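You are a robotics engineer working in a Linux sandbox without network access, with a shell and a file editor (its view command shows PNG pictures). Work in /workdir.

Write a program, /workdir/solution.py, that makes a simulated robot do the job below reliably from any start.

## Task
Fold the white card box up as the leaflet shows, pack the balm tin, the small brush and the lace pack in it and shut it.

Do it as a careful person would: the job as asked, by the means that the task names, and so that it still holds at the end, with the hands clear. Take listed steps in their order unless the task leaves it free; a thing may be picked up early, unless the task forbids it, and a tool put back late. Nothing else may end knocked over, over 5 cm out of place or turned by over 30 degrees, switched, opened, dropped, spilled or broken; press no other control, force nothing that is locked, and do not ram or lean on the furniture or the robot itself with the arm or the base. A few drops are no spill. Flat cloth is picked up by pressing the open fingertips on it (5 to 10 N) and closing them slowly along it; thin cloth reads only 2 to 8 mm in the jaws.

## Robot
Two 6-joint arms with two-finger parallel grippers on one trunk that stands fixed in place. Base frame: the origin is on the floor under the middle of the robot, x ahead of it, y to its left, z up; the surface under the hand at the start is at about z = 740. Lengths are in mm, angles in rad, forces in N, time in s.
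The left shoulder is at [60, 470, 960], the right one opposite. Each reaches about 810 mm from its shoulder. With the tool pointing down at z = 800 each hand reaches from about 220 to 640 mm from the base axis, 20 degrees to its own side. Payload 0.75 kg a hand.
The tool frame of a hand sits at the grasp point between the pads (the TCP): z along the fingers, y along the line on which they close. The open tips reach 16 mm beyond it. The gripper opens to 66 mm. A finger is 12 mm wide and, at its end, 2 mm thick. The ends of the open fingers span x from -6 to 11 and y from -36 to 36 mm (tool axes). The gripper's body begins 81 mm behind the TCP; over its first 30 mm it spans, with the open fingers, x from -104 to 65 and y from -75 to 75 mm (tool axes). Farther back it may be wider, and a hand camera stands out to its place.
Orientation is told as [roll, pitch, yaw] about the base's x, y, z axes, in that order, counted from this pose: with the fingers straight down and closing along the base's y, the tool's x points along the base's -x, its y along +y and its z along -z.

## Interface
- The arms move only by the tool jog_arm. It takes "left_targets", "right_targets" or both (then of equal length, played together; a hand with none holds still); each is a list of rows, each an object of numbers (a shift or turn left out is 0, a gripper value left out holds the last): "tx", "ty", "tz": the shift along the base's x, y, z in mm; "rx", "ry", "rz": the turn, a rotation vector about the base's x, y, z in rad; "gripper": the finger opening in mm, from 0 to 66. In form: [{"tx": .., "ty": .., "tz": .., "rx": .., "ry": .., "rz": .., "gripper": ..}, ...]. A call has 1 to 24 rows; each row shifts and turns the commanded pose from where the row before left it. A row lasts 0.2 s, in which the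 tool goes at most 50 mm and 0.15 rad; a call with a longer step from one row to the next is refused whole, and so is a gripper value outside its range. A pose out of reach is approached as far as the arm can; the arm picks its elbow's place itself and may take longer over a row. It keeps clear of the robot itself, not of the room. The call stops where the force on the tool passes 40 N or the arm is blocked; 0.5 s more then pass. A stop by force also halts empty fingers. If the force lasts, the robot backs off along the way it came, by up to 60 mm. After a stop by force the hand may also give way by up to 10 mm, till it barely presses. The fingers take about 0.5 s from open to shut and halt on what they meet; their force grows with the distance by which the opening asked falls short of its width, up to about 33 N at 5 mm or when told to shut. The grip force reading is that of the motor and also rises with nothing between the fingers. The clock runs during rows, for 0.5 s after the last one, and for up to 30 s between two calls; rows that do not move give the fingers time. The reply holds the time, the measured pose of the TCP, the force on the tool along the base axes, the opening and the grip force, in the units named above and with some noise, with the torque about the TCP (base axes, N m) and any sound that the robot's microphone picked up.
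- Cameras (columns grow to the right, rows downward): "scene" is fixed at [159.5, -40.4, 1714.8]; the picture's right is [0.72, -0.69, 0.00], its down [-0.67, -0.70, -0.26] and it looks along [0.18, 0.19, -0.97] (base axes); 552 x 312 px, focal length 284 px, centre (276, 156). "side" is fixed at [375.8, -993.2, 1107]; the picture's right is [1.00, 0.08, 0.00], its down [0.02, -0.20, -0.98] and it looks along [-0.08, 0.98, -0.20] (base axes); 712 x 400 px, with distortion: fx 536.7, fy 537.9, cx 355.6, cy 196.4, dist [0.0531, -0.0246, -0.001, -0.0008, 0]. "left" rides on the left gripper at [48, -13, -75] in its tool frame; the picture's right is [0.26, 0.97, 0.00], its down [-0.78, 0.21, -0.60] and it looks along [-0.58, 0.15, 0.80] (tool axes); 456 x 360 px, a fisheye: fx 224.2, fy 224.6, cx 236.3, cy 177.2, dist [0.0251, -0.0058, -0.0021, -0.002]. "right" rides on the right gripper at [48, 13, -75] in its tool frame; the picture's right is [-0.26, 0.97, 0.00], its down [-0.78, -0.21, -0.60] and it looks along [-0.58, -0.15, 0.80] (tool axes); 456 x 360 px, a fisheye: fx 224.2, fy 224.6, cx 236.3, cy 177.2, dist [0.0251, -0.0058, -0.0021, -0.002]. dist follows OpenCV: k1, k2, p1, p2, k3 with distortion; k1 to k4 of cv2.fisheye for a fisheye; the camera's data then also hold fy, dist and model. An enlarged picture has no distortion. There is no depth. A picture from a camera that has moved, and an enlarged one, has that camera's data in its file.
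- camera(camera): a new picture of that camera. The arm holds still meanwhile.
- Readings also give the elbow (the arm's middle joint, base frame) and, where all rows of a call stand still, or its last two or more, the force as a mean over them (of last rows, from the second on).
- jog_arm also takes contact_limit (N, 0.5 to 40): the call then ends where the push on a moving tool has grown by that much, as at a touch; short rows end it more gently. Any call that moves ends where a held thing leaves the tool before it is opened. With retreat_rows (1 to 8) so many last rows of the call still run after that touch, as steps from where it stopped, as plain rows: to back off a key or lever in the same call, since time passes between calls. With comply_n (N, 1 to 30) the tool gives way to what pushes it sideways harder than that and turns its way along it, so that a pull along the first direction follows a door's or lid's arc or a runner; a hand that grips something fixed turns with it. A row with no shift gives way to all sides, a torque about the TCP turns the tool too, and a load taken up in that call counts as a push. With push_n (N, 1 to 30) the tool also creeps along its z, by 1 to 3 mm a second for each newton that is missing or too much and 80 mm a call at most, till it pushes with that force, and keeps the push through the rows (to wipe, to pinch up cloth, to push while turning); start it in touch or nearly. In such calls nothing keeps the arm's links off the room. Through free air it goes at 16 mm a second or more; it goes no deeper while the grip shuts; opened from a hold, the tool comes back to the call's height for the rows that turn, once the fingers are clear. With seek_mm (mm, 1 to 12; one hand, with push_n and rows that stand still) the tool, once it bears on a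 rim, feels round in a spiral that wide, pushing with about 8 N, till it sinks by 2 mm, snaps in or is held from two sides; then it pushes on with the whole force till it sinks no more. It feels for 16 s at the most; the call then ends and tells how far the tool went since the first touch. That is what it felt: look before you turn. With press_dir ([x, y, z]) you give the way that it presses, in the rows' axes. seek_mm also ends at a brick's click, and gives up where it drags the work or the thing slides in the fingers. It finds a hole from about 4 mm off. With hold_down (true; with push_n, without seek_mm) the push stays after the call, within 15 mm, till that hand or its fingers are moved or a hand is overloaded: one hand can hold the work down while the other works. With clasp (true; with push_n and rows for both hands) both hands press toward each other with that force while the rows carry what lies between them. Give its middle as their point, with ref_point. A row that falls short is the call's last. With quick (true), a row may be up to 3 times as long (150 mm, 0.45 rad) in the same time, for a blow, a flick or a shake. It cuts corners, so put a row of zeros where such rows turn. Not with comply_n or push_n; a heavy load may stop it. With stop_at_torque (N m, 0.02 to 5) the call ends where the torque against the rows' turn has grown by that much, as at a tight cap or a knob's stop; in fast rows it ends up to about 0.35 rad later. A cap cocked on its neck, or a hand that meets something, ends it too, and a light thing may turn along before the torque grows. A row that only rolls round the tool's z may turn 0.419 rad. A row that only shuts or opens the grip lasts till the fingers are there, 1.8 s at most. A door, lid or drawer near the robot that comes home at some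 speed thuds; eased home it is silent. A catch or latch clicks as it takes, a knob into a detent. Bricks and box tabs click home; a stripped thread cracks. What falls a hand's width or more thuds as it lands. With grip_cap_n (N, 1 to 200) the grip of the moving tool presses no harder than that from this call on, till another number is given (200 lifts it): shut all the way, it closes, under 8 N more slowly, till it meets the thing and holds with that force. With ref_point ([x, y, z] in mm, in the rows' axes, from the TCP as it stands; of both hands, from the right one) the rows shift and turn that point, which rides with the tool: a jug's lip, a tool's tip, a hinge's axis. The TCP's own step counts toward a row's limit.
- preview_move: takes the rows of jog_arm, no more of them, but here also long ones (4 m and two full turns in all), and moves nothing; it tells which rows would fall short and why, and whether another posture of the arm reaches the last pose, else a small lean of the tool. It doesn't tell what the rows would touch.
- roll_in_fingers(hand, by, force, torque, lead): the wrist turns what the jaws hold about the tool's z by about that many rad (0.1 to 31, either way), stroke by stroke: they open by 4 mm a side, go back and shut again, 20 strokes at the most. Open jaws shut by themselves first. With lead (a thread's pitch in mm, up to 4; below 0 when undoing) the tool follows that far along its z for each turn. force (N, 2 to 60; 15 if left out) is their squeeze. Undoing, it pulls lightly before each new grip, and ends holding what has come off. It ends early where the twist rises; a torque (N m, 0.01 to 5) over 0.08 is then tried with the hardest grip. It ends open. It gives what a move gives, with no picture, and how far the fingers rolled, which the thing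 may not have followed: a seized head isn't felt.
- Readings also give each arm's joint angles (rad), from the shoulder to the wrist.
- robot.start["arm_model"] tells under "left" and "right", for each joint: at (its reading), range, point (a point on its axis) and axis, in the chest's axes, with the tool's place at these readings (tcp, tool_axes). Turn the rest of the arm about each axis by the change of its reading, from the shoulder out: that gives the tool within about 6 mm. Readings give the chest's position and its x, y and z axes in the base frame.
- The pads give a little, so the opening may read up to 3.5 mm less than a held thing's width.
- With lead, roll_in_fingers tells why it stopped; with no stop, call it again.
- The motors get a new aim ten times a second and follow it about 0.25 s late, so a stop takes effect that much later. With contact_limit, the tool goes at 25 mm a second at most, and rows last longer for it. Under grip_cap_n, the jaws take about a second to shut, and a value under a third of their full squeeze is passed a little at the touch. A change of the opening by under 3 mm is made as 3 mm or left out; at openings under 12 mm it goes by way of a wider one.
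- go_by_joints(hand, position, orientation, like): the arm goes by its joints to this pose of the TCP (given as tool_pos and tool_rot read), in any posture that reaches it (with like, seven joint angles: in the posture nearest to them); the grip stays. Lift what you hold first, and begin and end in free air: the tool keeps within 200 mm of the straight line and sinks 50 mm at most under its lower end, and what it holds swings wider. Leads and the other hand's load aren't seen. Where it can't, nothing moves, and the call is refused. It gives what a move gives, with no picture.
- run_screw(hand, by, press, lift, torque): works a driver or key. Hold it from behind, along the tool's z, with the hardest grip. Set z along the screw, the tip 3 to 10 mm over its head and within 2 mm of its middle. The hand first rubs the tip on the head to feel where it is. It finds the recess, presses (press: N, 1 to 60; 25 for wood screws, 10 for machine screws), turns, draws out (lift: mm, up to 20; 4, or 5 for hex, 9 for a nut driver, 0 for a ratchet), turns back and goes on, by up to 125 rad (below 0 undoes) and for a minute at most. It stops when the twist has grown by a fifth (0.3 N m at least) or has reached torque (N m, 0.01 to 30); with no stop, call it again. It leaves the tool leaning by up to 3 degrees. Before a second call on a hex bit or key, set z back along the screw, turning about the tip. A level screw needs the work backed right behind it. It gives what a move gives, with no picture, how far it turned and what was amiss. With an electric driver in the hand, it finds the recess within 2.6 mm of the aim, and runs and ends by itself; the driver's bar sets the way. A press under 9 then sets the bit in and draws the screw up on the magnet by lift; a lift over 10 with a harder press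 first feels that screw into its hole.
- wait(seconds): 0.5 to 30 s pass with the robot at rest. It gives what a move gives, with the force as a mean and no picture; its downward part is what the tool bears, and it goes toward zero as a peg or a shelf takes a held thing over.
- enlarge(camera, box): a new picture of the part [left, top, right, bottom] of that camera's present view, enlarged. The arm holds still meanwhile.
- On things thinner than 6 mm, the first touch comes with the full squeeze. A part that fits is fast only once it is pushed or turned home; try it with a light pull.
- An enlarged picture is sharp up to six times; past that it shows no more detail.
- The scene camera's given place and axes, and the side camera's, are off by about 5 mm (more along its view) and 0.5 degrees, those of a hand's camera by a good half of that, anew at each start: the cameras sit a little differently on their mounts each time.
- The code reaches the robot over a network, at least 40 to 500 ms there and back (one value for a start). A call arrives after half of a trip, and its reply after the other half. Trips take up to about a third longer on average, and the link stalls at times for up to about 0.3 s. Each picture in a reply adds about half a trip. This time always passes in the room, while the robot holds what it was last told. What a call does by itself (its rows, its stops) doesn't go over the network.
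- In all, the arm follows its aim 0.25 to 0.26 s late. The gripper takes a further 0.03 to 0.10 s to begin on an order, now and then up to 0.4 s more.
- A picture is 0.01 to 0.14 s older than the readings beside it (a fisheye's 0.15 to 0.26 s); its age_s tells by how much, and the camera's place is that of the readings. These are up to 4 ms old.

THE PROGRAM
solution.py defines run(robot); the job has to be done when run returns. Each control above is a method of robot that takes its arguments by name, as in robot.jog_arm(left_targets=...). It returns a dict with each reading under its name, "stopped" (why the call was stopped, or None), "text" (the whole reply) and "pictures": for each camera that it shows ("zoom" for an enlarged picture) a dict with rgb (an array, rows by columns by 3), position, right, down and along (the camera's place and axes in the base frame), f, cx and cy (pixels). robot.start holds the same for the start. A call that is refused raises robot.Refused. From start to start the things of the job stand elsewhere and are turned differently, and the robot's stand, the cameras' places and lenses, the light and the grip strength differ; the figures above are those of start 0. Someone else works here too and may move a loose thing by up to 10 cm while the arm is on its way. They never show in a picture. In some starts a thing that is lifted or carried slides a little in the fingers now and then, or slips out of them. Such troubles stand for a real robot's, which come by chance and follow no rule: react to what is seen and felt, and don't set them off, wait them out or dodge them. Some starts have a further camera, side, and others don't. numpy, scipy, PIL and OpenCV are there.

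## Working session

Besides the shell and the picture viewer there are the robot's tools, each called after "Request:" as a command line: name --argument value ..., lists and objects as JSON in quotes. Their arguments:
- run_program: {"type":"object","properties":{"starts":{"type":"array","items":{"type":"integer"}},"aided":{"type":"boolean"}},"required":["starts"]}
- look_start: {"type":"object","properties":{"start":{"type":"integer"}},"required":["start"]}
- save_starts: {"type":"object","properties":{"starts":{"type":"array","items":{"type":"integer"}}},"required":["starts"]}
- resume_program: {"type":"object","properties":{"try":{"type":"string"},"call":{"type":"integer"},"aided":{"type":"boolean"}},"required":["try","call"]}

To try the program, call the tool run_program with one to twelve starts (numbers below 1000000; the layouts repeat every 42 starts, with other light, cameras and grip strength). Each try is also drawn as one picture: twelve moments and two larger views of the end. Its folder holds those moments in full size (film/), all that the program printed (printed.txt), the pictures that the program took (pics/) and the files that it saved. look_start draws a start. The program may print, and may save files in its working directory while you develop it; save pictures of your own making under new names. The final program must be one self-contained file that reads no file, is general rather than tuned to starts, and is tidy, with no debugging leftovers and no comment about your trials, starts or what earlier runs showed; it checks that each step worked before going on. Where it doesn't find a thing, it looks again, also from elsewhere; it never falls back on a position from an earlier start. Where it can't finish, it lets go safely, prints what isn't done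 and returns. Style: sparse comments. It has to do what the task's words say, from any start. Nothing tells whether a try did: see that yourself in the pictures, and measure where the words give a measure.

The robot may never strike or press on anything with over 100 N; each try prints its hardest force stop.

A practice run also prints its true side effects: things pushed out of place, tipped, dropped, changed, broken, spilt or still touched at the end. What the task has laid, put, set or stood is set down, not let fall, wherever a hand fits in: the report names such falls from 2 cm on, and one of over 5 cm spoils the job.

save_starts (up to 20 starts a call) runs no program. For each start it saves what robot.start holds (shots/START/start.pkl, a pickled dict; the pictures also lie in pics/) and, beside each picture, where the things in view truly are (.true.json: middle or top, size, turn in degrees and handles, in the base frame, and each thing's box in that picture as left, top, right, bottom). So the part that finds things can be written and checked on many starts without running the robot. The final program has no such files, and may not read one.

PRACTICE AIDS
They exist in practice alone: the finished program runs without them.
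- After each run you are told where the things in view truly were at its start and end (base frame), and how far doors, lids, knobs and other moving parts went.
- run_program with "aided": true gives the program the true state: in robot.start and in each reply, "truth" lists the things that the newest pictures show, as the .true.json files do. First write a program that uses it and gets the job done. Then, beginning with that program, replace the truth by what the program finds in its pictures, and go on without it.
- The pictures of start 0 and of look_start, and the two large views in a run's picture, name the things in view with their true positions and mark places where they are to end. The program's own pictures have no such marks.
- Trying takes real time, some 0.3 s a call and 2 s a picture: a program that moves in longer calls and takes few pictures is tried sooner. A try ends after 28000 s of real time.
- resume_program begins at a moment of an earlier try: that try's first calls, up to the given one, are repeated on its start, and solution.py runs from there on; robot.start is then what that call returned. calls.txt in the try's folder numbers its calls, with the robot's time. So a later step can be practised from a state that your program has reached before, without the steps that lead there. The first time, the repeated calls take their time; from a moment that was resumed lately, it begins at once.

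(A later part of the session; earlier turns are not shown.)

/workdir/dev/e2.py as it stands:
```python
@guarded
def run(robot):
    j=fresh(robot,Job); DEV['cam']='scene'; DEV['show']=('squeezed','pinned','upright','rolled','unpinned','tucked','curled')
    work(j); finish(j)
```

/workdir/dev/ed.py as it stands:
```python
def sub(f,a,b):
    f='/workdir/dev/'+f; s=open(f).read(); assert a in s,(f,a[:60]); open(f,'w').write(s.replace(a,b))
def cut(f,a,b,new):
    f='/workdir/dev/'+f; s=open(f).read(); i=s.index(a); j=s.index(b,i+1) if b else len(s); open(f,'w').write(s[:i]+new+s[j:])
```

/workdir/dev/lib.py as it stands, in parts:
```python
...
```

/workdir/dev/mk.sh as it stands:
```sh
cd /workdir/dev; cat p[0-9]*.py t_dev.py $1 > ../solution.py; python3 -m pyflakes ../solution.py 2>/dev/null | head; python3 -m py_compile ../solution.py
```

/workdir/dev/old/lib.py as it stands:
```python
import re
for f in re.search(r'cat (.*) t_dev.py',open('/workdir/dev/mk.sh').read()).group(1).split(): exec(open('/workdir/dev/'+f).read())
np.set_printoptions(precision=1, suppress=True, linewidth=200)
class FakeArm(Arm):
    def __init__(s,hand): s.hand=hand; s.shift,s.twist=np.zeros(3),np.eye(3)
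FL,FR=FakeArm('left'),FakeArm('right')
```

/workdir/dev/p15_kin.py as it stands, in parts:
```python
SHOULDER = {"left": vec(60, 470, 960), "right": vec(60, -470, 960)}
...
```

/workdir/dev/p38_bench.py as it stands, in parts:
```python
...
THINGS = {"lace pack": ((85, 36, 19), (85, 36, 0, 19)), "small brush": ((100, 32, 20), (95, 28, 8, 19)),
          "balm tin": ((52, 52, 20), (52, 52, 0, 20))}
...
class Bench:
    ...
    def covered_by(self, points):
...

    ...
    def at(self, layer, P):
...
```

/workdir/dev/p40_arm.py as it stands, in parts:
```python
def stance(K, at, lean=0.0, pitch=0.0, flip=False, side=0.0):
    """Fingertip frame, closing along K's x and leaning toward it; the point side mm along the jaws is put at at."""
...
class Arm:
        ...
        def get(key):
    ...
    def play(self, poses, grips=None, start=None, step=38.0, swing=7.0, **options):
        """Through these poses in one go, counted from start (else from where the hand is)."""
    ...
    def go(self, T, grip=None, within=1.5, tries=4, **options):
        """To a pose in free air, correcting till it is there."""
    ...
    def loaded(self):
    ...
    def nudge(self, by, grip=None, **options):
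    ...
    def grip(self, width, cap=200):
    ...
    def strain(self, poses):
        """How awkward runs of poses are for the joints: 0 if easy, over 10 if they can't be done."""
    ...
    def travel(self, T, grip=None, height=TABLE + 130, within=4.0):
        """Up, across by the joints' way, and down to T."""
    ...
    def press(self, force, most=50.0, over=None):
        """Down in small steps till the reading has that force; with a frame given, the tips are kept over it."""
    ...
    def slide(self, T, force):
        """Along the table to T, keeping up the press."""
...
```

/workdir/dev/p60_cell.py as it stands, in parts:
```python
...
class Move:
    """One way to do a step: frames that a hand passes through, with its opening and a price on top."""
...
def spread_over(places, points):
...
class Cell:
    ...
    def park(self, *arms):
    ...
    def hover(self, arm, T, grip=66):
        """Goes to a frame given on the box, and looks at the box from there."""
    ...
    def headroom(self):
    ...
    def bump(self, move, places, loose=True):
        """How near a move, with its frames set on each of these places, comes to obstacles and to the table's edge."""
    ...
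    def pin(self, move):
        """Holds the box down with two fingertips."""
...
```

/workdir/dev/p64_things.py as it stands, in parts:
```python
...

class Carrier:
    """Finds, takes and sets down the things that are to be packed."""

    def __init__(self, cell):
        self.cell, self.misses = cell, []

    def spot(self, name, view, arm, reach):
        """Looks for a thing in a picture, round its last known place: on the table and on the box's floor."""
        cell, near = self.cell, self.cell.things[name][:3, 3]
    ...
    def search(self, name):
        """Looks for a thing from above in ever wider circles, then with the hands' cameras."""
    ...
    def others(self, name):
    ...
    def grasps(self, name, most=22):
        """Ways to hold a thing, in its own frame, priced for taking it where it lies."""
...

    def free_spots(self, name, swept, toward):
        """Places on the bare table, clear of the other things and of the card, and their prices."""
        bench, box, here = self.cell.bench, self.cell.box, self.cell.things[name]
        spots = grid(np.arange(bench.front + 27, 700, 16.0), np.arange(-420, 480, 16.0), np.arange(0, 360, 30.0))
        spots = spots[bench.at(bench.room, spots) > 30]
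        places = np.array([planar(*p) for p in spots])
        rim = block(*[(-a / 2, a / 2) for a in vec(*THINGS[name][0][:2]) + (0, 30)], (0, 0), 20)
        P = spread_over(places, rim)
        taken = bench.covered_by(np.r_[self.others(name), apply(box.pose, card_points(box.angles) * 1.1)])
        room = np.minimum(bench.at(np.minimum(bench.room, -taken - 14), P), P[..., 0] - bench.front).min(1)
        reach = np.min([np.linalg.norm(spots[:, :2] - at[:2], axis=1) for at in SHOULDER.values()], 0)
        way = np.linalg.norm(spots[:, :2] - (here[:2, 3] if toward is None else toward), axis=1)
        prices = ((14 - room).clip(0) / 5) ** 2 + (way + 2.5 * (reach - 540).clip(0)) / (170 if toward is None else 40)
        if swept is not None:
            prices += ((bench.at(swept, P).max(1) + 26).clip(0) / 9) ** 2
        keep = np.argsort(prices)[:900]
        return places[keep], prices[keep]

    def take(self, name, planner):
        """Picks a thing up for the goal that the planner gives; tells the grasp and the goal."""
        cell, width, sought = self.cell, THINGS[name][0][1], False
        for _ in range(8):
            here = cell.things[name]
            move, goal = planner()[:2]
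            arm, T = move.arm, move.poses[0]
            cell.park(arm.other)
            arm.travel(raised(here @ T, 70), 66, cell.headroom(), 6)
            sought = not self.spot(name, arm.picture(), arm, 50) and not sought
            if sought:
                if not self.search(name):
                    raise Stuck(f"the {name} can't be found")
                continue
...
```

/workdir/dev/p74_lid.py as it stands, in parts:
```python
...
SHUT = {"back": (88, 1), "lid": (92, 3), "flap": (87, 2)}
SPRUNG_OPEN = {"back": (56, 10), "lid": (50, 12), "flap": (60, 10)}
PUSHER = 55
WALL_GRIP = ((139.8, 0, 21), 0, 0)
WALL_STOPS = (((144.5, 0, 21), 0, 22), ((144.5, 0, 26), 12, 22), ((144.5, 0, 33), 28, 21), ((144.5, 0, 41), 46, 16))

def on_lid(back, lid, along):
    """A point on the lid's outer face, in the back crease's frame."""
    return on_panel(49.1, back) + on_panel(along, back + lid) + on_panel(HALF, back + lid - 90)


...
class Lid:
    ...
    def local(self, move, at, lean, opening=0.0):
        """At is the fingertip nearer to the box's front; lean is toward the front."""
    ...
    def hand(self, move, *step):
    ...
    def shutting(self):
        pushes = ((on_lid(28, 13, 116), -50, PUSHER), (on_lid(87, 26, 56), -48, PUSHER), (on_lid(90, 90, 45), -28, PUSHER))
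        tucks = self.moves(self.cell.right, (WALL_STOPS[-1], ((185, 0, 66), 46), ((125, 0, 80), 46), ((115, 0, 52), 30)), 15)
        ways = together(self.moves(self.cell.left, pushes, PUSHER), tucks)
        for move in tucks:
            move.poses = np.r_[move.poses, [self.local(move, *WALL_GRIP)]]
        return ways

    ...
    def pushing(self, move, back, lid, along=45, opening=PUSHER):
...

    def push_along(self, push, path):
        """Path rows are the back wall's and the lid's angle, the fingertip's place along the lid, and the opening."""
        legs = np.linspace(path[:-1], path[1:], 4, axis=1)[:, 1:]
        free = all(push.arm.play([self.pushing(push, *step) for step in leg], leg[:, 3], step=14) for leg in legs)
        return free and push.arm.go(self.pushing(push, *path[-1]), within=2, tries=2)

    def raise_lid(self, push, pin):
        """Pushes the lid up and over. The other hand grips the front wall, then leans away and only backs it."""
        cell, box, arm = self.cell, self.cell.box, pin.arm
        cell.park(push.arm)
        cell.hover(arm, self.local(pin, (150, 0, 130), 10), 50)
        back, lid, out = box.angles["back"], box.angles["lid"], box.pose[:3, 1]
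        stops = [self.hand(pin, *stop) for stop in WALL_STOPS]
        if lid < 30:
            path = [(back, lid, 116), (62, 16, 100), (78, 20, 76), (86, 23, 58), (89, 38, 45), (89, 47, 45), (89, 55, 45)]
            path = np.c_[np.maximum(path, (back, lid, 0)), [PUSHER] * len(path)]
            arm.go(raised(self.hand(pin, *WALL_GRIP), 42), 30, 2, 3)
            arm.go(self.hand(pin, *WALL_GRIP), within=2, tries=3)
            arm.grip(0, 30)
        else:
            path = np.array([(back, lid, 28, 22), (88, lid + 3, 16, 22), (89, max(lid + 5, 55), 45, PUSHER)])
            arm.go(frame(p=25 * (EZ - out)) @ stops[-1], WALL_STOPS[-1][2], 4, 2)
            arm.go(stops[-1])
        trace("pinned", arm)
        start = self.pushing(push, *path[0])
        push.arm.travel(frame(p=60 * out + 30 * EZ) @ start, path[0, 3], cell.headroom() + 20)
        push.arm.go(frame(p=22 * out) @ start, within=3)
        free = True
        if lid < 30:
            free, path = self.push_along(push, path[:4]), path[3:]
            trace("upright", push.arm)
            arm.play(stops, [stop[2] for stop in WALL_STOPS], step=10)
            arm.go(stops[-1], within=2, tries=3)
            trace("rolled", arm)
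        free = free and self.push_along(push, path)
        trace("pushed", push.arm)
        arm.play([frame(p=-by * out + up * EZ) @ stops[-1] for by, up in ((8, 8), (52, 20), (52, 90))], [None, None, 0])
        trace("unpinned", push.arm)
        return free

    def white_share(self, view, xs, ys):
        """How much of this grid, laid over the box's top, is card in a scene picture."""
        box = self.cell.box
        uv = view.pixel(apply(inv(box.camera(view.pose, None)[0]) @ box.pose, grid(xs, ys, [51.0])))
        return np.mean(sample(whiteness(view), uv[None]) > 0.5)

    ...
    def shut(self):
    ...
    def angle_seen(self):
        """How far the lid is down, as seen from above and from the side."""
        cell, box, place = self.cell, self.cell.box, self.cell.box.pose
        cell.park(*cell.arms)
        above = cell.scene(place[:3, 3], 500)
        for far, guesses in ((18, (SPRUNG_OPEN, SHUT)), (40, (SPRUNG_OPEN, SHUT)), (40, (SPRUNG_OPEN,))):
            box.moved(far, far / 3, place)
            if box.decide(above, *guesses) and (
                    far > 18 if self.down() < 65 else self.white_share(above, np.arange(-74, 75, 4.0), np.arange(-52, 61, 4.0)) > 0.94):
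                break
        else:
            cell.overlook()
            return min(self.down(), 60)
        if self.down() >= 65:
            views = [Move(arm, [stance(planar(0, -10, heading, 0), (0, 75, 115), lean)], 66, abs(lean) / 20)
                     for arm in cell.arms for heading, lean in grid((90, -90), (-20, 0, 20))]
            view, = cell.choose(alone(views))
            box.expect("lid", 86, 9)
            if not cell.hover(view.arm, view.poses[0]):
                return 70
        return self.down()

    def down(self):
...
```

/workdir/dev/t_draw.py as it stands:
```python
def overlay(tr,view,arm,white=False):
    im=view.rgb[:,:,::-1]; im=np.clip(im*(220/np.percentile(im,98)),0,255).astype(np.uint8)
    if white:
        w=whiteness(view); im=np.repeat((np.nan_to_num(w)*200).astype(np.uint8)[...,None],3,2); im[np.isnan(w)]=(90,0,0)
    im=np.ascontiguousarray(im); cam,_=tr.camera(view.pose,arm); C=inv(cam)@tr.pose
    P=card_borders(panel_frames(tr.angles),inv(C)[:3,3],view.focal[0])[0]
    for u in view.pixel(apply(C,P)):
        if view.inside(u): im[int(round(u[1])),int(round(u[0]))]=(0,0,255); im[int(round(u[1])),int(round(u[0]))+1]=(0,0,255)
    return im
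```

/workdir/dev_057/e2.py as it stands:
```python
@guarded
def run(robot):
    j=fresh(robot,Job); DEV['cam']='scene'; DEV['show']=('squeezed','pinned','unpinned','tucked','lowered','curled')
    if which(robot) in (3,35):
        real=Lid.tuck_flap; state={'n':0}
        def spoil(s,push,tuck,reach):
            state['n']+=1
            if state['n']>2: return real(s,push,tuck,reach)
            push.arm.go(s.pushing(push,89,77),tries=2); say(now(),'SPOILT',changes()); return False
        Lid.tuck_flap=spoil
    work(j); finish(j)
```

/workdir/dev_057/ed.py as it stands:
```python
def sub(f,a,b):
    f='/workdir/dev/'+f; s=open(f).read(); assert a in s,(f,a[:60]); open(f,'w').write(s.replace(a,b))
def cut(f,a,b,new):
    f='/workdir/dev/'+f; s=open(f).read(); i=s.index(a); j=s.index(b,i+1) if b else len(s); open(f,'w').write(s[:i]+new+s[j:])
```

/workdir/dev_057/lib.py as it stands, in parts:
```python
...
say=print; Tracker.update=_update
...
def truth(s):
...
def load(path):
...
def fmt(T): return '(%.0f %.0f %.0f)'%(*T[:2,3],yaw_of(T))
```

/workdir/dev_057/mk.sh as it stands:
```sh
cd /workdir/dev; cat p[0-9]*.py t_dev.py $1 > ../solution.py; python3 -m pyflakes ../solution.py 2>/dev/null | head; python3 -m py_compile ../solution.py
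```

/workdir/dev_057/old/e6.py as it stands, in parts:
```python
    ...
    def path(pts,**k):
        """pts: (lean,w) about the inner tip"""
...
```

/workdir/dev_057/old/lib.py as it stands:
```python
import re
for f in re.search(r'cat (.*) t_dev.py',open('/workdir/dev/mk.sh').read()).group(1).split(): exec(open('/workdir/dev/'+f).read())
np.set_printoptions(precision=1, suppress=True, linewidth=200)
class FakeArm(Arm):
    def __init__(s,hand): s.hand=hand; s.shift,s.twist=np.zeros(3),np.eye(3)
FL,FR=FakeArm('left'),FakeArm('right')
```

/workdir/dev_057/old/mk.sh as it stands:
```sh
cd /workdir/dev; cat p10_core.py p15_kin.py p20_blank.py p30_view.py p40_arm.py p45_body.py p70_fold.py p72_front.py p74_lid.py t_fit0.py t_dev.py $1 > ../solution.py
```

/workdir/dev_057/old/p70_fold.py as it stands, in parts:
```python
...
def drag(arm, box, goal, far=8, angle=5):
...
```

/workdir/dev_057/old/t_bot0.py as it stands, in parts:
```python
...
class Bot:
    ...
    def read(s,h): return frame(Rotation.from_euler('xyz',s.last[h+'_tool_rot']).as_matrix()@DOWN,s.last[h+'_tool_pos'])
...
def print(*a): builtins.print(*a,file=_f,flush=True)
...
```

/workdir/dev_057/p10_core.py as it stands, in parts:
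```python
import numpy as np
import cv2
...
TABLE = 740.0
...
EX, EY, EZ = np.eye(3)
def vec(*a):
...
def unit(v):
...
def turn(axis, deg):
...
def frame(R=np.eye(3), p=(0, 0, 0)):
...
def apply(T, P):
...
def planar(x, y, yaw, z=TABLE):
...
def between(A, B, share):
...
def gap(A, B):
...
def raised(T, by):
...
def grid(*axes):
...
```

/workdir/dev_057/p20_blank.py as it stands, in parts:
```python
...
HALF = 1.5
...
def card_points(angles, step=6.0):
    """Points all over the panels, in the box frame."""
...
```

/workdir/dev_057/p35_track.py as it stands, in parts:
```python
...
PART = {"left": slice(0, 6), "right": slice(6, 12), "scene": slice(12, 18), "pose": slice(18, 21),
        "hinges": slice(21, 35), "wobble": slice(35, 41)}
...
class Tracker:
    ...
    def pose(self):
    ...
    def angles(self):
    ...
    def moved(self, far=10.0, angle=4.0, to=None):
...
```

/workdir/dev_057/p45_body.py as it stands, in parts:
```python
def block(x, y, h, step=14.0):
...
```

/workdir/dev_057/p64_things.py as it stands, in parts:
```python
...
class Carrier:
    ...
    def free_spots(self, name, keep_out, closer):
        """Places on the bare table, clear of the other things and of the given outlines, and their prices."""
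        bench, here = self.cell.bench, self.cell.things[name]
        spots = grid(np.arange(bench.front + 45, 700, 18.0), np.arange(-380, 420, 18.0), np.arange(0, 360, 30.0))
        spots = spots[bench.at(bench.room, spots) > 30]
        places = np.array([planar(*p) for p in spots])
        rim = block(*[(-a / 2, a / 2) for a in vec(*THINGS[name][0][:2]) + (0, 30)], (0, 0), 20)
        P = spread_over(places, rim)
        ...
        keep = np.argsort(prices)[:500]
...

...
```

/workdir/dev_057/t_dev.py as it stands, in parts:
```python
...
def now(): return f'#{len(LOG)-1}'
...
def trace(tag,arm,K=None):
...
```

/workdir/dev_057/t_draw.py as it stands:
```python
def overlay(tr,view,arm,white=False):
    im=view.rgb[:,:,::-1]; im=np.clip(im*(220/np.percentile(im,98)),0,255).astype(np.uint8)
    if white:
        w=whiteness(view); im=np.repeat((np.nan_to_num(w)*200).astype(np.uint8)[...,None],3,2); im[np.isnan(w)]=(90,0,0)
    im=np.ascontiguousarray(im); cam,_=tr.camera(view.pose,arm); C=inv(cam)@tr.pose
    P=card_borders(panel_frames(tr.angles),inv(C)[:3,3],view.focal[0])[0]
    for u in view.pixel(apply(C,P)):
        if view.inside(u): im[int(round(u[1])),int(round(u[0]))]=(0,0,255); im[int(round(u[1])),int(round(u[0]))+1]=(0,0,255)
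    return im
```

```bash
cd /workdir/dev; cat > d33.py <<'E'
exec(open('lib.py').read())
j=load('060_start16/mark_cal.pkl')['job']
for a in j.arms: a.offsets=j.box.x[PART[a.hand]]
j.bench.fixed=(j.bench.fixed[0],j.bench.fixed[1]*0)
j.box.moved(1,1,planar(400,400,0,TABLE+HALF))
c=Carrier(j)
for s in sorted(int(d.split('/')[-1]) for d in glob.glob('/workdir/shots/*')):
    T=truth(s); out=[]
    for n in THINGS:
        if n in T: j.things[n]=planar(*T[n]['centre'][:2],T[n]['yaw'],TABLE)
    for n in THINGS:
        p=min(m.price for m in c.grasps(n,2))
        if p>5: out.append((n,fmt(j.things[n]),round(p,1)))
    if out: print(s,out)
E
python3 d33.py; grep -n "def planar" -A4 p10_core.py
```

```text
1 [('lace pack', '(598 92 -6)', np.float64(5.1))]
4 [('lace pack', '(588 49 -76)', np.float64(8.7))]
5 [('lace pack', '(554 -72 98)', np.float64(6.5))]
6 [('lace pack', '(609 -91 -70)', np.float64(16.4)), ('small brush', '(556 62 -171)', np.float64(5.7))]
10 [('lace pack', '(619 -117 -173)', np.float64(5.2))]
14 [('small brush', '(521 -21 144)', np.float64(5.1))]
16 [('lace pack', '(592 28 28)', np.float64(23.1))]
17 [('lace pack', '(605 41 139)', np.float64(7.8))]
22 [('small brush', '(603 -136 -54)', np.float64(10.4))]
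26 [('small brush', '(524 29 -111)', np.float64(6.8))]
30 [('lace pack', '(599 -55 -54)', np.float64(67.7))]
32 [('lace pack', '(560 -17 -176)', np.float64(9.0))]
34 [('lace pack', '(527 34 37)', np.float64(7.1))]
35 [('small brush', '(554 97 -121)', np.float64(6.5))]
39 [('small brush', '(576 -1 38)', np.float64(8.5))]
61:def planar(x, y, yaw, z=TABLE):
62-    return frame(turn(EZ, yaw), (x, y, z))
63-
64-
65-def between(A, B, share):
```

```bash
cd /workdir; cp -r dev dev_060; cd dev; cat > /tmp/e.py <<'E'
exec(open('/workdir/dev/ed.py').read())
cut('p74_lid.py','WALL_GRIP = ','\n\ndef on_lid','''WALL_GRIP = ((139.8, 0, 24), 0, 0)
WALL_ROLL = (((144.5, 0, 24), 0, 22), ((144.5, 0, 28), 14, 29), ((144.5, 0, 32), 30, 34), ((144.5, 0, 35), 46, 34))
WALL_BACKING = ((144.5, 0, 35), 46, 25)
''')
sub('p74_lid.py','SPRUNG_OPEN = {"back": (56, 10), "lid": (50, 12), "flap": (60, 10)}','SPRUNG_OPEN = [{"back": (54, 10), "lid": lid, "flap": (60, 10)} for lid in ((50, 12), (18, 9))]')
sub('p74_lid.py','((18, (SPRUNG_OPEN, SHUT)), (40, (SPRUNG_OPEN, SHUT)), (40, (SPRUNG_OPEN,)))','((18, [*SPRUNG_OPEN, SHUT]), (40, [*SPRUNG_OPEN, SHUT]), (40, SPRUNG_OPEN))')
sub('p74_lid.py','(WALL_STOPS[-1], ((185','(WALL_BACKING, ((185')
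cut('p74_lid.py','    def push_along','    def white_share','''    def push_along(self, push, path):
        """Path rows are the back wall's and the lid's angle, the fingertip's place along the lid, and the opening."""
        legs = np.linspace(path[:-1], path[1:], 4, axis=1)[:, 1:]
        free = all(push.arm.play([self.pushing(push, *step) for step in leg], leg[:, 3], step=14) for leg in legs)
        if free:
            push.arm.go(self.pushing(push, *path[-1]), within=2, tries=2)
        return free and gap(push.arm.pose, self.pushing(push, *path[-1]))[0] < 14

    def push_paths(self):
        """The pusher's way till the lid leans a little forward, and from there on till it is half shut."""
        back, lid = self.cell.box.angles["back"], self.cell.box.angles["lid"]
        if back + lid < 85:
            rising = np.maximum([(62, 16, 100), (78, 20, 74), (88, 25, 50)], (back, min(lid, 25), 0))
            rising = [(*row, PUSHER) for row in [(back, lid, 116), *rising]]
        else:
            rising = [(back, lid, 28, 22), (np.clip(113 - lid, back, 88), lid, 20, 22)]
        if lid < 28:
            over = [(89, 38, 45, PUSHER), (89, 47, 45, PUSHER), (89, 55, 45, PUSHER)]
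        else:
            over = [(88, lid + 3, 16, 22), (89, max(lid + 5, 55), 45, PUSHER)]
        return np.array(rising), np.array(rising[-1:] + over)

    def roll_off_wall(self, pin):
        """From the grip on the front wall to a lean, with the outer fingertip at the wall all the while."""
        arm = pin.arm
        arm.grip(18)
        for stop in WALL_ROLL:
            arm.play([self.hand(pin, *stop)], [stop[2]], step=10)
        arm.go(self.hand(pin, *WALL_ROLL[-1]), within=2, tries=3)
        trace("rolled", arm)
        arm.go(self.hand(pin, *WALL_BACKING), WALL_BACKING[2], 2, 2)
        if arm.loaded():
            arm.grip(WALL_ROLL[-1][2])

    def raise_lid(self, push, pin):
        """Pushes the lid up and over. The other hand grips the front wall, then leans away and only backs it."""
        cell, box, arm = self.cell, self.cell.box, pin.arm
        cell.park(push.arm)
        cell.hover(arm, self.local(pin, (150, 0, 130), 10), 50)
        (rising, over), out, backing = self.push_paths(), box.pose[:3, 1], self.hand(pin, *WALL_BACKING)
        gripping = self.down() < 18
        if gripping:
            arm.go(raised(self.hand(pin, *WALL_GRIP), 40), 30, 2, 3)
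            arm.go(self.hand(pin, *WALL_GRIP), within=2, tries=3)
            arm.grip(0, 30)
            if not arm.loaded() and not 5 < arm.width < 14:
                arm.nudge(70 * EZ, 30)
                return False
        else:
            arm.go(backing @ frame(p=-35 * EZ), WALL_BACKING[2], 4, 2)
            arm.go(backing)
        trace("pinned", arm)
        start = self.pushing(push, *rising[0])
        push.arm.travel(frame(p=60 * out + 30 * EZ) @ start, rising[0, 3], cell.headroom() + 20)
        push.arm.go(frame(p=22 * out) @ start, within=3)
        free = self.push_along(push, rising)
        trace("upright", push.arm)
        if gripping:
            self.roll_off_wall(pin)
        trace("backed", arm)
        free = free and self.push_along(push, over)
        trace("pushed", push.arm)
        for by, up in ((18, 18), (52, 28), (52, 90)):
            arm.play([frame(p=-by * out + up * EZ) @ backing])
        arm.grip(0)
        if arm.loaded():
            arm.grip(50)
            return False
        trace("unpinned", push.arm)
        return free

''')
sub('p74_lid.py','if not arm.loaded() and not 5 < arm.width < 14:','if not 5 < arm.width < 16:')
sub('p64_things.py','''        rim = block(*[(-a / 2, a / 2) for a in vec(*THINGS[name][0][:2]) + (0, 30)], (0, 0), 20)
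        P = spread_over(places, rim)
        taken = bench.covered_by(np.r_[self.others(name), apply(box.pose, card_points(box.angles) * 1.1)])
        room = np.minimum(bench.at(np.minimum(bench.room, -taken - 14), P), P[..., 0] - bench.front).min(1)
''','''        P = spread_over(places, with_fingers(name))
        room = self.room_at(name, P)
''')
sub('p64_things.py','bench, box, here = self.cell.bench, self.cell.box, self.cell.things[name]\n        spots','bench, here = self.cell.bench, self.cell.things[name]\n        spots')
sub('p64_things.py','''    def free_spots(self''','''    def room_at(self, name, P):
        """How far each set of points is from the other things, the card, the obstacles and the table's edge."""
        bench, box = self.cell.bench, self.cell.box
        taken = bench.covered_by(np.r_[self.others(name), apply(box.pose, card_points(box.angles) * 1.1)])
        return np.minimum(bench.at(np.minimum(bench.room, -taken - 14), P), P[..., 0] - bench.front).min(-1)

    def free_spots(self''')
sub('p64_things.py','''class Carrier:''','''def with_fingers(name):
    """Points over a thing's footprint and over the strips beside it where the fingers go."""
    return block(*[(-a / 2, a / 2) for a in vec(*THINGS[name][0][:2]) + (0, 30)], (0, 0), 20)


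class Carrier:''')
sub('p64_things.py','''    def take(self''','''    def drags(self, name):
        """Ways to slide a thing toward a shoulder with two fingertips on its top: cost, move and goal."""
        cell, here, size = self.cell, self.cell.things[name], THINGS[name][0]
        for arm, angle in ((arm, angle) for arm in cell.arms for angle in range(-40, 41, 20)):
            way = turn(EZ, angle) @ unit((SHOULDER[arm.hand] - here[:3, 3]) * (1, 1, 0))
            places = np.array([frame(p=by * way) @ here for by in (0, 40, 80)])
            room = self.room_at(name, spread_over(places[1:], with_fingers(name))).min()
            for quarter, pitch in grid(range(4), (-50, -38, -25, 25, 38, 50)):
                T = stance(planar(0, 0, 90 * quarter, size[2]), 0 * EZ, 0, pitch)
                move = Move(arm, [T], size[int(quarter) % 2] / 2, (pitch / 30) ** 2 + (angle / 25) ** 2)
                yield cell.cost(move, places, False).max() + (max(0, 8 - room) / 5) ** 2, move, places[-1]

    def draw_near(self, name, bearable):
        """Slides a thing nearer if it lies far off and even its best grasp is dearer than bearable."""
        cell, here = self.cell, self.cell.things[name]
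        far = min(np.linalg.norm(here[:2, 3] - at[:2]) for at in SHOULDER.values())
        if far < 620 or min(move.price for move in self.grasps(name, 1)) < bearable:
            return
        cost, move, goal = min(self.drags(name), key=lambda drag: drag[0])
        say(now(), "drag", name, move.arm.hand, fmt(here), fmt(goal), round(cost, 1))
        if cost < 20:
            arm, T = move.arm, move.poses[0]
            cell.park(arm.other)
            arm.travel(raised(here @ T, 50), move.opening, cell.headroom())
            arm.go(raised(here @ T, 8), within=3, tries=3)
            arm.press(12, 24, here @ T)
            arm.slide(goal @ T, 11)
            arm.nudge(60 * EZ)
            cell.things[name] = between(here, goal, 0.7)
            self.search(name)

    def take(self''')
sub('p64_things.py','''        for _ in range(8):
            here = cell.things[name]
''','''        for attempt in range(8):
            self.draw_near(name, max(10, 26 - 5 * attempt))
            here = cell.things[name]
''')
E
python3 /tmp/e.py; cat > d34.py <<'E'
exec(open('lib.py').read())
for run,name in (('060_start30/mark_stood.pkl','lace pack'),('060_start16/mark_cal.pkl','lace pack'),('060_start6/mark_cal.pkl','lace pack'),('060_start22/mark_cal.pkl','small brush')):
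    j=load(run)['job']
    for a in j.arms: a.offsets=j.box.x[PART[a.hand]]
    c=Carrier(j); t=time.time()
    D=sorted(c.drags(name),key=lambda d:d[0]); print(run,fmt(j.things[name]),'%.1fs'%(time.time()-t),'grasp %.1f'%min(m.price for m in c.grasps(name,1)))
    for cost,m,g in D[:3]:
        here=j.things[name]; T=here@m.poses[0]; j.things[name]=g
        print('  %.1f'%cost,m.arm.hand,fmt(g),T[:3,2].round(2).tolist(),m.opening,'then %.1f'%min(m.price for m in c.grasps(name,1))); j.things[name]=here
E
python3 d34.py; grep -n "def decide" -A28 p35_track.py; grep -n "def grid" -A4 p10_core.py
```

```text
060_start30/mark_stood.pkl (601 -54 126) 0.2s grasp 71.5
  37.8 right (525 -78 126) [0.5, 0.36, -0.79] 42.5 then 5.0
  38.1 right (537 -102 126) [0.5, 0.36, -0.79] 42.5 then 4.4
  38.1 right (521 -50 126) [0.5, 0.36, -0.79] 42.5 then 9.9
060_start16/mark_cal.pkl (592 31 32) 0.2s grasp 27.4
  12.4 right (556 -40 32) [0.65, 0.41, -0.64] 18.0 then 4.4
  12.9 right (556 -40 32) [0.65, 0.41, -0.64] 18.0 then 4.4
  14.1 right (583 -48 32) [0.65, 0.41, -0.64] 18.0 then 4.8
060_start6/mark_cal.pkl (604 -92 108) 0.2s grasp 14.4
  4.9 right (524 -85 108) [0.59, 0.19, -0.79] 42.5 then 3.6
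  5.1 right (524 -85 108) [0.59, 0.19, -0.79] 42.5 then 3.6
  5.3 right (527 -112 108) [0.4, 0.13, -0.91] 42.5 then 3.0
060_start22/mark_cal.pkl (598 -125 126) 0.2s grasp 10.7
  1.5 right (531 -168 126) [0.34, 0.25, -0.91] 50.0 then 0.8
  2.1 right (520 -143 126) [0.34, 0.25, -0.91] 50.0 then 1.0
  2.1 right (549 -189 126) [0.34, 0.25, -0.91] 50.0 then 1.0
196:    def decide(self, view, *guesses):
197-        """Takes in a scene picture with the set of angles (and their spreads) that fits it best."""
198-        before, results = (self.x.copy(), self.cov.copy()), []
199-        for guess in guesses:
200-            self.x[:], self.cov = before[0], before[1].copy()
201-            for name, (angle, spread) in guess.items():
202-                self.expect(name, angle, spread)
203-            good = self.update(view, None)
204-            results.append((good, good * (2 * self.matched.sum() - self.visible.sum()), self.x.copy(), self.cov))
205-        good, _, self.x[:], self.cov = max(results, key=lambda result: result[:2])
206-        return good
207-
208-
78:def grid(*axes):
79-    return np.stack(np.meshgrid(*axes, indexing="ij"), -1).reshape(-1, len(axes))
80-
81-
82-class Stuck(Exception):
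```

```bash
cd /workdir/dev; cat > d35.py <<'E'
exec(open('lib.py').read())
j=load('060_start30/mark_stood.pkl')['job']; name='lace pack'
for a in j.arms: a.offsets=j.box.x[PART[a.hand]]
c=Carrier(j); here=j.things[name]
D=sorted(c.drags(name),key=lambda d:d[0])
for cost,m,g in D[:3]+[d for d in D if d[1].arm.hand=='left'][:3]:
    pl=np.array([here,g]); print('%.1f'%cost,m.arm.hand,m.price,m.arm.strain(pl[:,None]@m.poses),j.bump(m,pl,False),c.room_at(name,apply(g,with_fingers(name))))
for m in c.grasps('lace pack',3):
    T=here@m.poses[0]; print(m.arm.hand,'%.1f'%m.price,m.heading,'strain %.1f'%m.arm.strain([T]),'bump %.1f'%j.bump(m,here[None],False)[0],T[:3,2].round(2).tolist())
xs=np.arange(680,440,-20.); ys=np.arange(40,-260,-20.)
print(ys.astype(int)); 
for x in xs: print(int(x),j.bench.at(j.bench.fixed[1],np.array([(x,y,0) for y in ys])).astype(int))
for n,t in truth(30).items():
    if not n.startswith('white'): print(n,t['centre'],t.get('size'))
im=cv2.imread('/workdir/shots/30/pics/000_scene.png'); cv2.imwrite('/tmp/m.png',cv2.resize(im,None,fx=2,fy=2))
E
python3 d35.py; cat p38_bench.py | sed -n '/^class Bench/,$p'
```

```text
37.8 right 2.2444444444444445 [2.1 4.2] [0. 0.] -20.0
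38.1 right 1.6044444444444443 [2.1 5.1] [0. 0.] -20.0
38.1 right 4.164444444444445 [2.1 2.6] [0. 0.] -20.0
40.6 left 2.777777777777778 [35.2  4.7] [0. 0.] 0.0
41.2 left 3.4177777777777782 [35.2  3.3] [0. 0.] 0.0
43.1 left 5.337777777777779 [35.2  2.4] [0. 0.] 0.0
left 85.8 270 strain 81.8 bump 0.0 [0.31, -0.57, -0.76]
left 86.1 270 strain 82.0 bump 0.0 [0.44, -0.47, -0.76]
left 86.2 270 strain 82.9 bump 0.0 [0.38, -0.52, -0.77]
right 71.5 90 strain 63.4 bump 0.0 [0.28, 0.2, -0.94]
right 71.5 270 strain 63.4 bump 0.0 [0.28, 0.2, -0.94]
right 71.9 270 strain 68.5 bump 0.0 [0.18, 0.13, -0.97]
[  40   20    0  -20  -40  -60  -80 -100 -120 -140 -160 -180 -200 -220 -240]
680 [0 0 0 0 0 0 0 0 0 0 0 0 0 0 0]
660 [0 0 0 0 0 0 0 0 0 0 0 0 0 0 0]
640 [0 0 0 0 0 0 0 0 0 0 0 0 0 0 0]
620 [0 0 0 0 0 0 0 0 0 0 0 0 0 0 0]
600 [0 0 0 0 0 0 0 0 0 0 0 0 0 0 0]
580 [0 0 0 0 0 0 0 0 0 0 0 0 0 0 0]
560 [0 0 0 0 0 0 0 0 0 0 0 0 0 0 0]
540 [0 0 0 0 0 0 0 0 0 0 0 0 0 0 0]
520 [0 0 0 0 0 0 0 0 0 0 0 0 0 0 0]
500 [0 0 0 0 0 0 0 0 0 0 0 0 0 0 0]
480 [0 0 0 0 0 0 0 0 0 0 0 0 0 0 0]
460 [0 0 0 0 0 0 0 0 0 0 0 0 0 0 0]
balm tin [354.0, -151.0, 750.0] [52.0, 52.0, 20.0]
small brush [450.0, -90.0, 750.0] [100.0, 32.0, 20.0]
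lace pack [599.0, -55.0, 749.0] [85.0, 36.0, 19.0]
blue cream dauber [370.0, -285.0, 769.0] [26.0, 26.0, 58.0]
black cream dauber [445.0, -285.0, 769.0] [26.0, 26.0, 58.0]
class Bench:
    """Where the table is bare, and how high the things on and round it may stand."""

    def __init__(self, patch, movable):
        self.low, self.cell = patch.low, patch.cell
        bare = ((patch.busy < 0.6) & patch.known | movable).astype(np.uint8)
        bare = cv2.morphologyEx(cv2.morphologyEx(bare, cv2.MORPH_CLOSE, disc(1)), cv2.MORPH_OPEN, disc(2))
        parts = cv2.connectedComponents(bare)[1]
        bare = parts == np.bincount(parts[movable & (parts > 0)]).argmax()
        x, y = patch.xy[..., 0], patch.xy[..., 1]
        middle = abs(y[0] - 150) < 350
        self.front = np.median(x[bare.argmax(0), 0][middle])
        self.end = np.percentile(y[0, -1 - bare[:, ::-1].argmax(1)][bare.any(1)], 90)
        bare = np.where(x < self.front + 20, (x > 190) & (y < self.end), bare)
        self.room = self.depth_in(bare)
        flat = bare | (cv2.blur(patch.green, (9, 9)) > 0.3)
        girth = cv2.dilate(cv2.distanceTransform((~flat).astype(np.uint8), cv2.DIST_L2, 5), disc(24 / self.cell)) * self.cell
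        height = np.where(flat, 0, np.where(girth < 30, 60, 45 + 1.3 * girth))
        height = np.where(x < 195, 100 * (x < 175), np.where(y > self.end + 10, 900, height.clip(0, 280)))
        self.height = cv2.blur(cv2.dilate(height.astype(np.float32), disc(14 / self.cell)), (3, 3))
        self.fixed = self.room, self.height

    def depth_in(self, area):
        """How far each cell lies within an area; below 0 outside it."""
        inward, outward = (cv2.distanceTransform(m.astype(np.uint8), cv2.DIST_L2, 5) for m in (area, ~area))
        return (inward - outward) * self.cell

    def covered_by(self, points):
        area = np.zeros(self.room.shape, np.uint8)
        area[self.cells(points)] = 1
        return self.depth_in(cv2.morphologyEx(area, cv2.MORPH_CLOSE, disc(16 / self.cell)) > 0)

    def clutter(self, outlines):
        """Counts these low things among the obstacles, in place of those given before."""
        free = np.ones(self.room.shape, np.uint8)
        for P in outlines:
            cv2.fillConvexPoly(free, np.round((P[:, :2] - self.low)[:, ::-1] / self.cell).astype(np.int32), 0)
        far = cv2.distanceTransform(free, cv2.DIST_L2, 5).clip(0, 999) * self.cell
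        self.room, self.height = np.minimum(self.fixed[0], far), np.maximum(self.fixed[1], 22 * (far < 10))

    def cells(self, P):
        ij = np.round((P[..., :2] - self.low) / self.cell).astype(int)
        return ij[..., 0].clip(0, self.room.shape[0] - 1), ij[..., 1].clip(0, self.room.shape[1] - 1)

    def at(self, layer, P):
        return layer[self.cells(P)]
```

```bash
cd /workdir/dev; cat > d35.py <<'E'
exec(open('lib.py').read())
j=load('060_start30/mark_stood.pkl')['job']; name='lace pack'
for a in j.arms: a.offsets=j.box.x[PART[a.hand]]
c=Carrier(j); here=j.things[name]
print({n:fmt(T) for n,T in j.things.items()},fmt(j.box.pose))
for bx in (0,1):
  if bx: j.things['small brush']=j.box.pose@planar(-22,-22,0,HALF)
  for ang in (-60,-40,-20,0,20,40,60):
    out=[]
    for by in (30,45,60,80):
        way = turn(EZ, ang) @ unit((SHOULDER['right'] - here[:3, 3]) * (1, 1, 0)); g=frame(p=by*way)@here
        j.things[name]=g; p=min(m.price for m in c.grasps(name,1)); j.things[name]=here
        out.append('%.0f/%.0f'%(c.room_at(name,apply(g,with_fingers(name))),p))
    print(ang,out)
E
python3 d35.py
```

```text
{'lace pack': '(601 -54 126)', 'small brush': '(539 -188 58)', 'balm tin': '(305 -284 -8)'} (372 -3 1)
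-60 ['0/23', '0/16', '0/12', '-11/12']
-40 ['0/16', '0/12', '0/11', '-20/10']
-20 ['0/14', '0/11', '3/8', '-20/5']
0 ['0/13', '-7/10', '-21/7', '-20/4']
20 ['0/14', '-10/11', '-22/8', '-25/5']
40 ['0/16', '-4/12', '-11/13', '-27/12']
60 ['0/23', '0/16', '0/15', '-6/17']
-60 ['0/23', '0/16', '0/12', '-11/12']
-40 ['0/16', '0/12', '0/11', '-20/10']
-20 ['0/14', '0/11', '4/8', '-20/5']
0 ['0/13', '0/10', '0/7', '-1/4']
20 ['0/14', '0/11', '0/8', '0/5']
40 ['0/16', '0/12', '0/10', '0/7']
60 ['0/23', '0/16', '0/14', '0/12']
```

```bash
cd /workdir/dev; cat > /tmp/e.py <<'E'
exec(open('/workdir/dev/ed.py').read())
sub('p64_things.py','bench.at(np.minimum(bench.room, -taken - 14), P), P[..., 0] - bench.front).min(-1)','bench.at(np.minimum(bench.fixed[0], -taken - 14), P), P[..., 0] - bench.front).min(-1)')
cut('p64_things.py','        for arm, angle in ((arm','    def draw_near','''        for arm, angle, far in product(cell.arms, range(-40, 41, 20), (45, 75)):
            way = far * turn(EZ, angle) @ unit((SHOULDER[arm.hand] - here[:3, 3]) * (1, 1, 0))
            places = np.array([frame(p=share * way) @ here for share in (0, 0.5, 1)])
            room = self.room_at(name, spread_over(places[1:], with_fingers(name))).min()
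            price = (angle / 25) ** 2 + (75 - far) / 10 + (max(0, 4 - room) / 5) ** 2
            for quarter, pitch in product(range(4), (-50, -38, -25, 25, 38, 50)):
                T = stance(planar(0, 0, 90 * quarter, size[2]), 0 * EZ, 0, pitch)
                move = Move(arm, [T], size[quarter % 2] / 2, price + (pitch / 30) ** 2)
                yield cell.cost(move, places, False).max(), move, places[-1]

''')
E
python3 /tmp/e.py; head -12 p10_core.py; sed -i 's/^import numpy as np/from itertools import product\n\nimport numpy as np/' p10_core.py; head -12 p10_core.py; python3 d34.py
```

```text
import numpy as np
import cv2
from scipy.optimize import least_squares
from scipy.spatial import cKDTree
from scipy.spatial.transform import Rotation

TABLE = 740.0
DOWN = np.diag([-1.0, 1.0, -1.0])
EX, EY, EZ = np.eye(3)


def vec(*a):
from itertools import product

import numpy as np
import cv2
from scipy.optimize import least_squares
from scipy.spatial import cKDTree
from scipy.spatial.transform import Rotation

TABLE = 740.0
DOWN = np.diag([-1.0, 1.0, -1.0])
EX, EY, EZ = np.eye(3)

060_start30/mark_stood.pkl (601 -54 126) 0.5s grasp 71.5
  7.6 right (558 -67 126) [0.5, 0.36, -0.79] 42.5 then 10.9
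  9.3 right (556 -52 126) [0.5, 0.36, -0.79] 42.5 then 12.4
  12.0 right (565 -81 126) [0.5, 0.36, -0.79] 42.5 then 10.4
060_start16/mark_cal.pkl (592 31 32) 0.5s grasp 27.4
  12.2 right (558 -36 32) [0.65, 0.41, -0.64] 18.0 then 4.5
  12.7 right (558 -36 32) [0.65, 0.41, -0.64] 18.0 then 4.5
  14.1 right (583 -43 32) [0.65, 0.41, -0.64] 18.0 then 5.1
060_start6/mark_cal.pkl (604 -92 108) 0.5s grasp 14.4
  4.7 right (542 -135 108) [0.4, 0.13, -0.91] 42.5 then 10.3
  4.9 right (529 -85 108) [0.59, 0.19, -0.79] 42.5 then 4.1
  5.1 right (529 -85 108) [0.59, 0.19, -0.79] 42.5 then 4.1
060_start22/mark_cal.pkl (598 -125 126) 0.5s grasp 10.7
  1.5 right (535 -165 126) [0.34, 0.25, -0.91] 50.0 then 1.0
  2.1 right (525 -141 126) [0.34, 0.25, -0.91] 50.0 then 1.2
  4.5 right (560 -149 126) [0.34, 0.25, -0.91] 50.0 then 3.9
```

```bash
cd /workdir/dev; sed -i "s/'rolled','unpinned'/'rolled','backed','pushed','unpinned'/" e2.py; sh mk.sh e2.py
```

```text
(no output)
```

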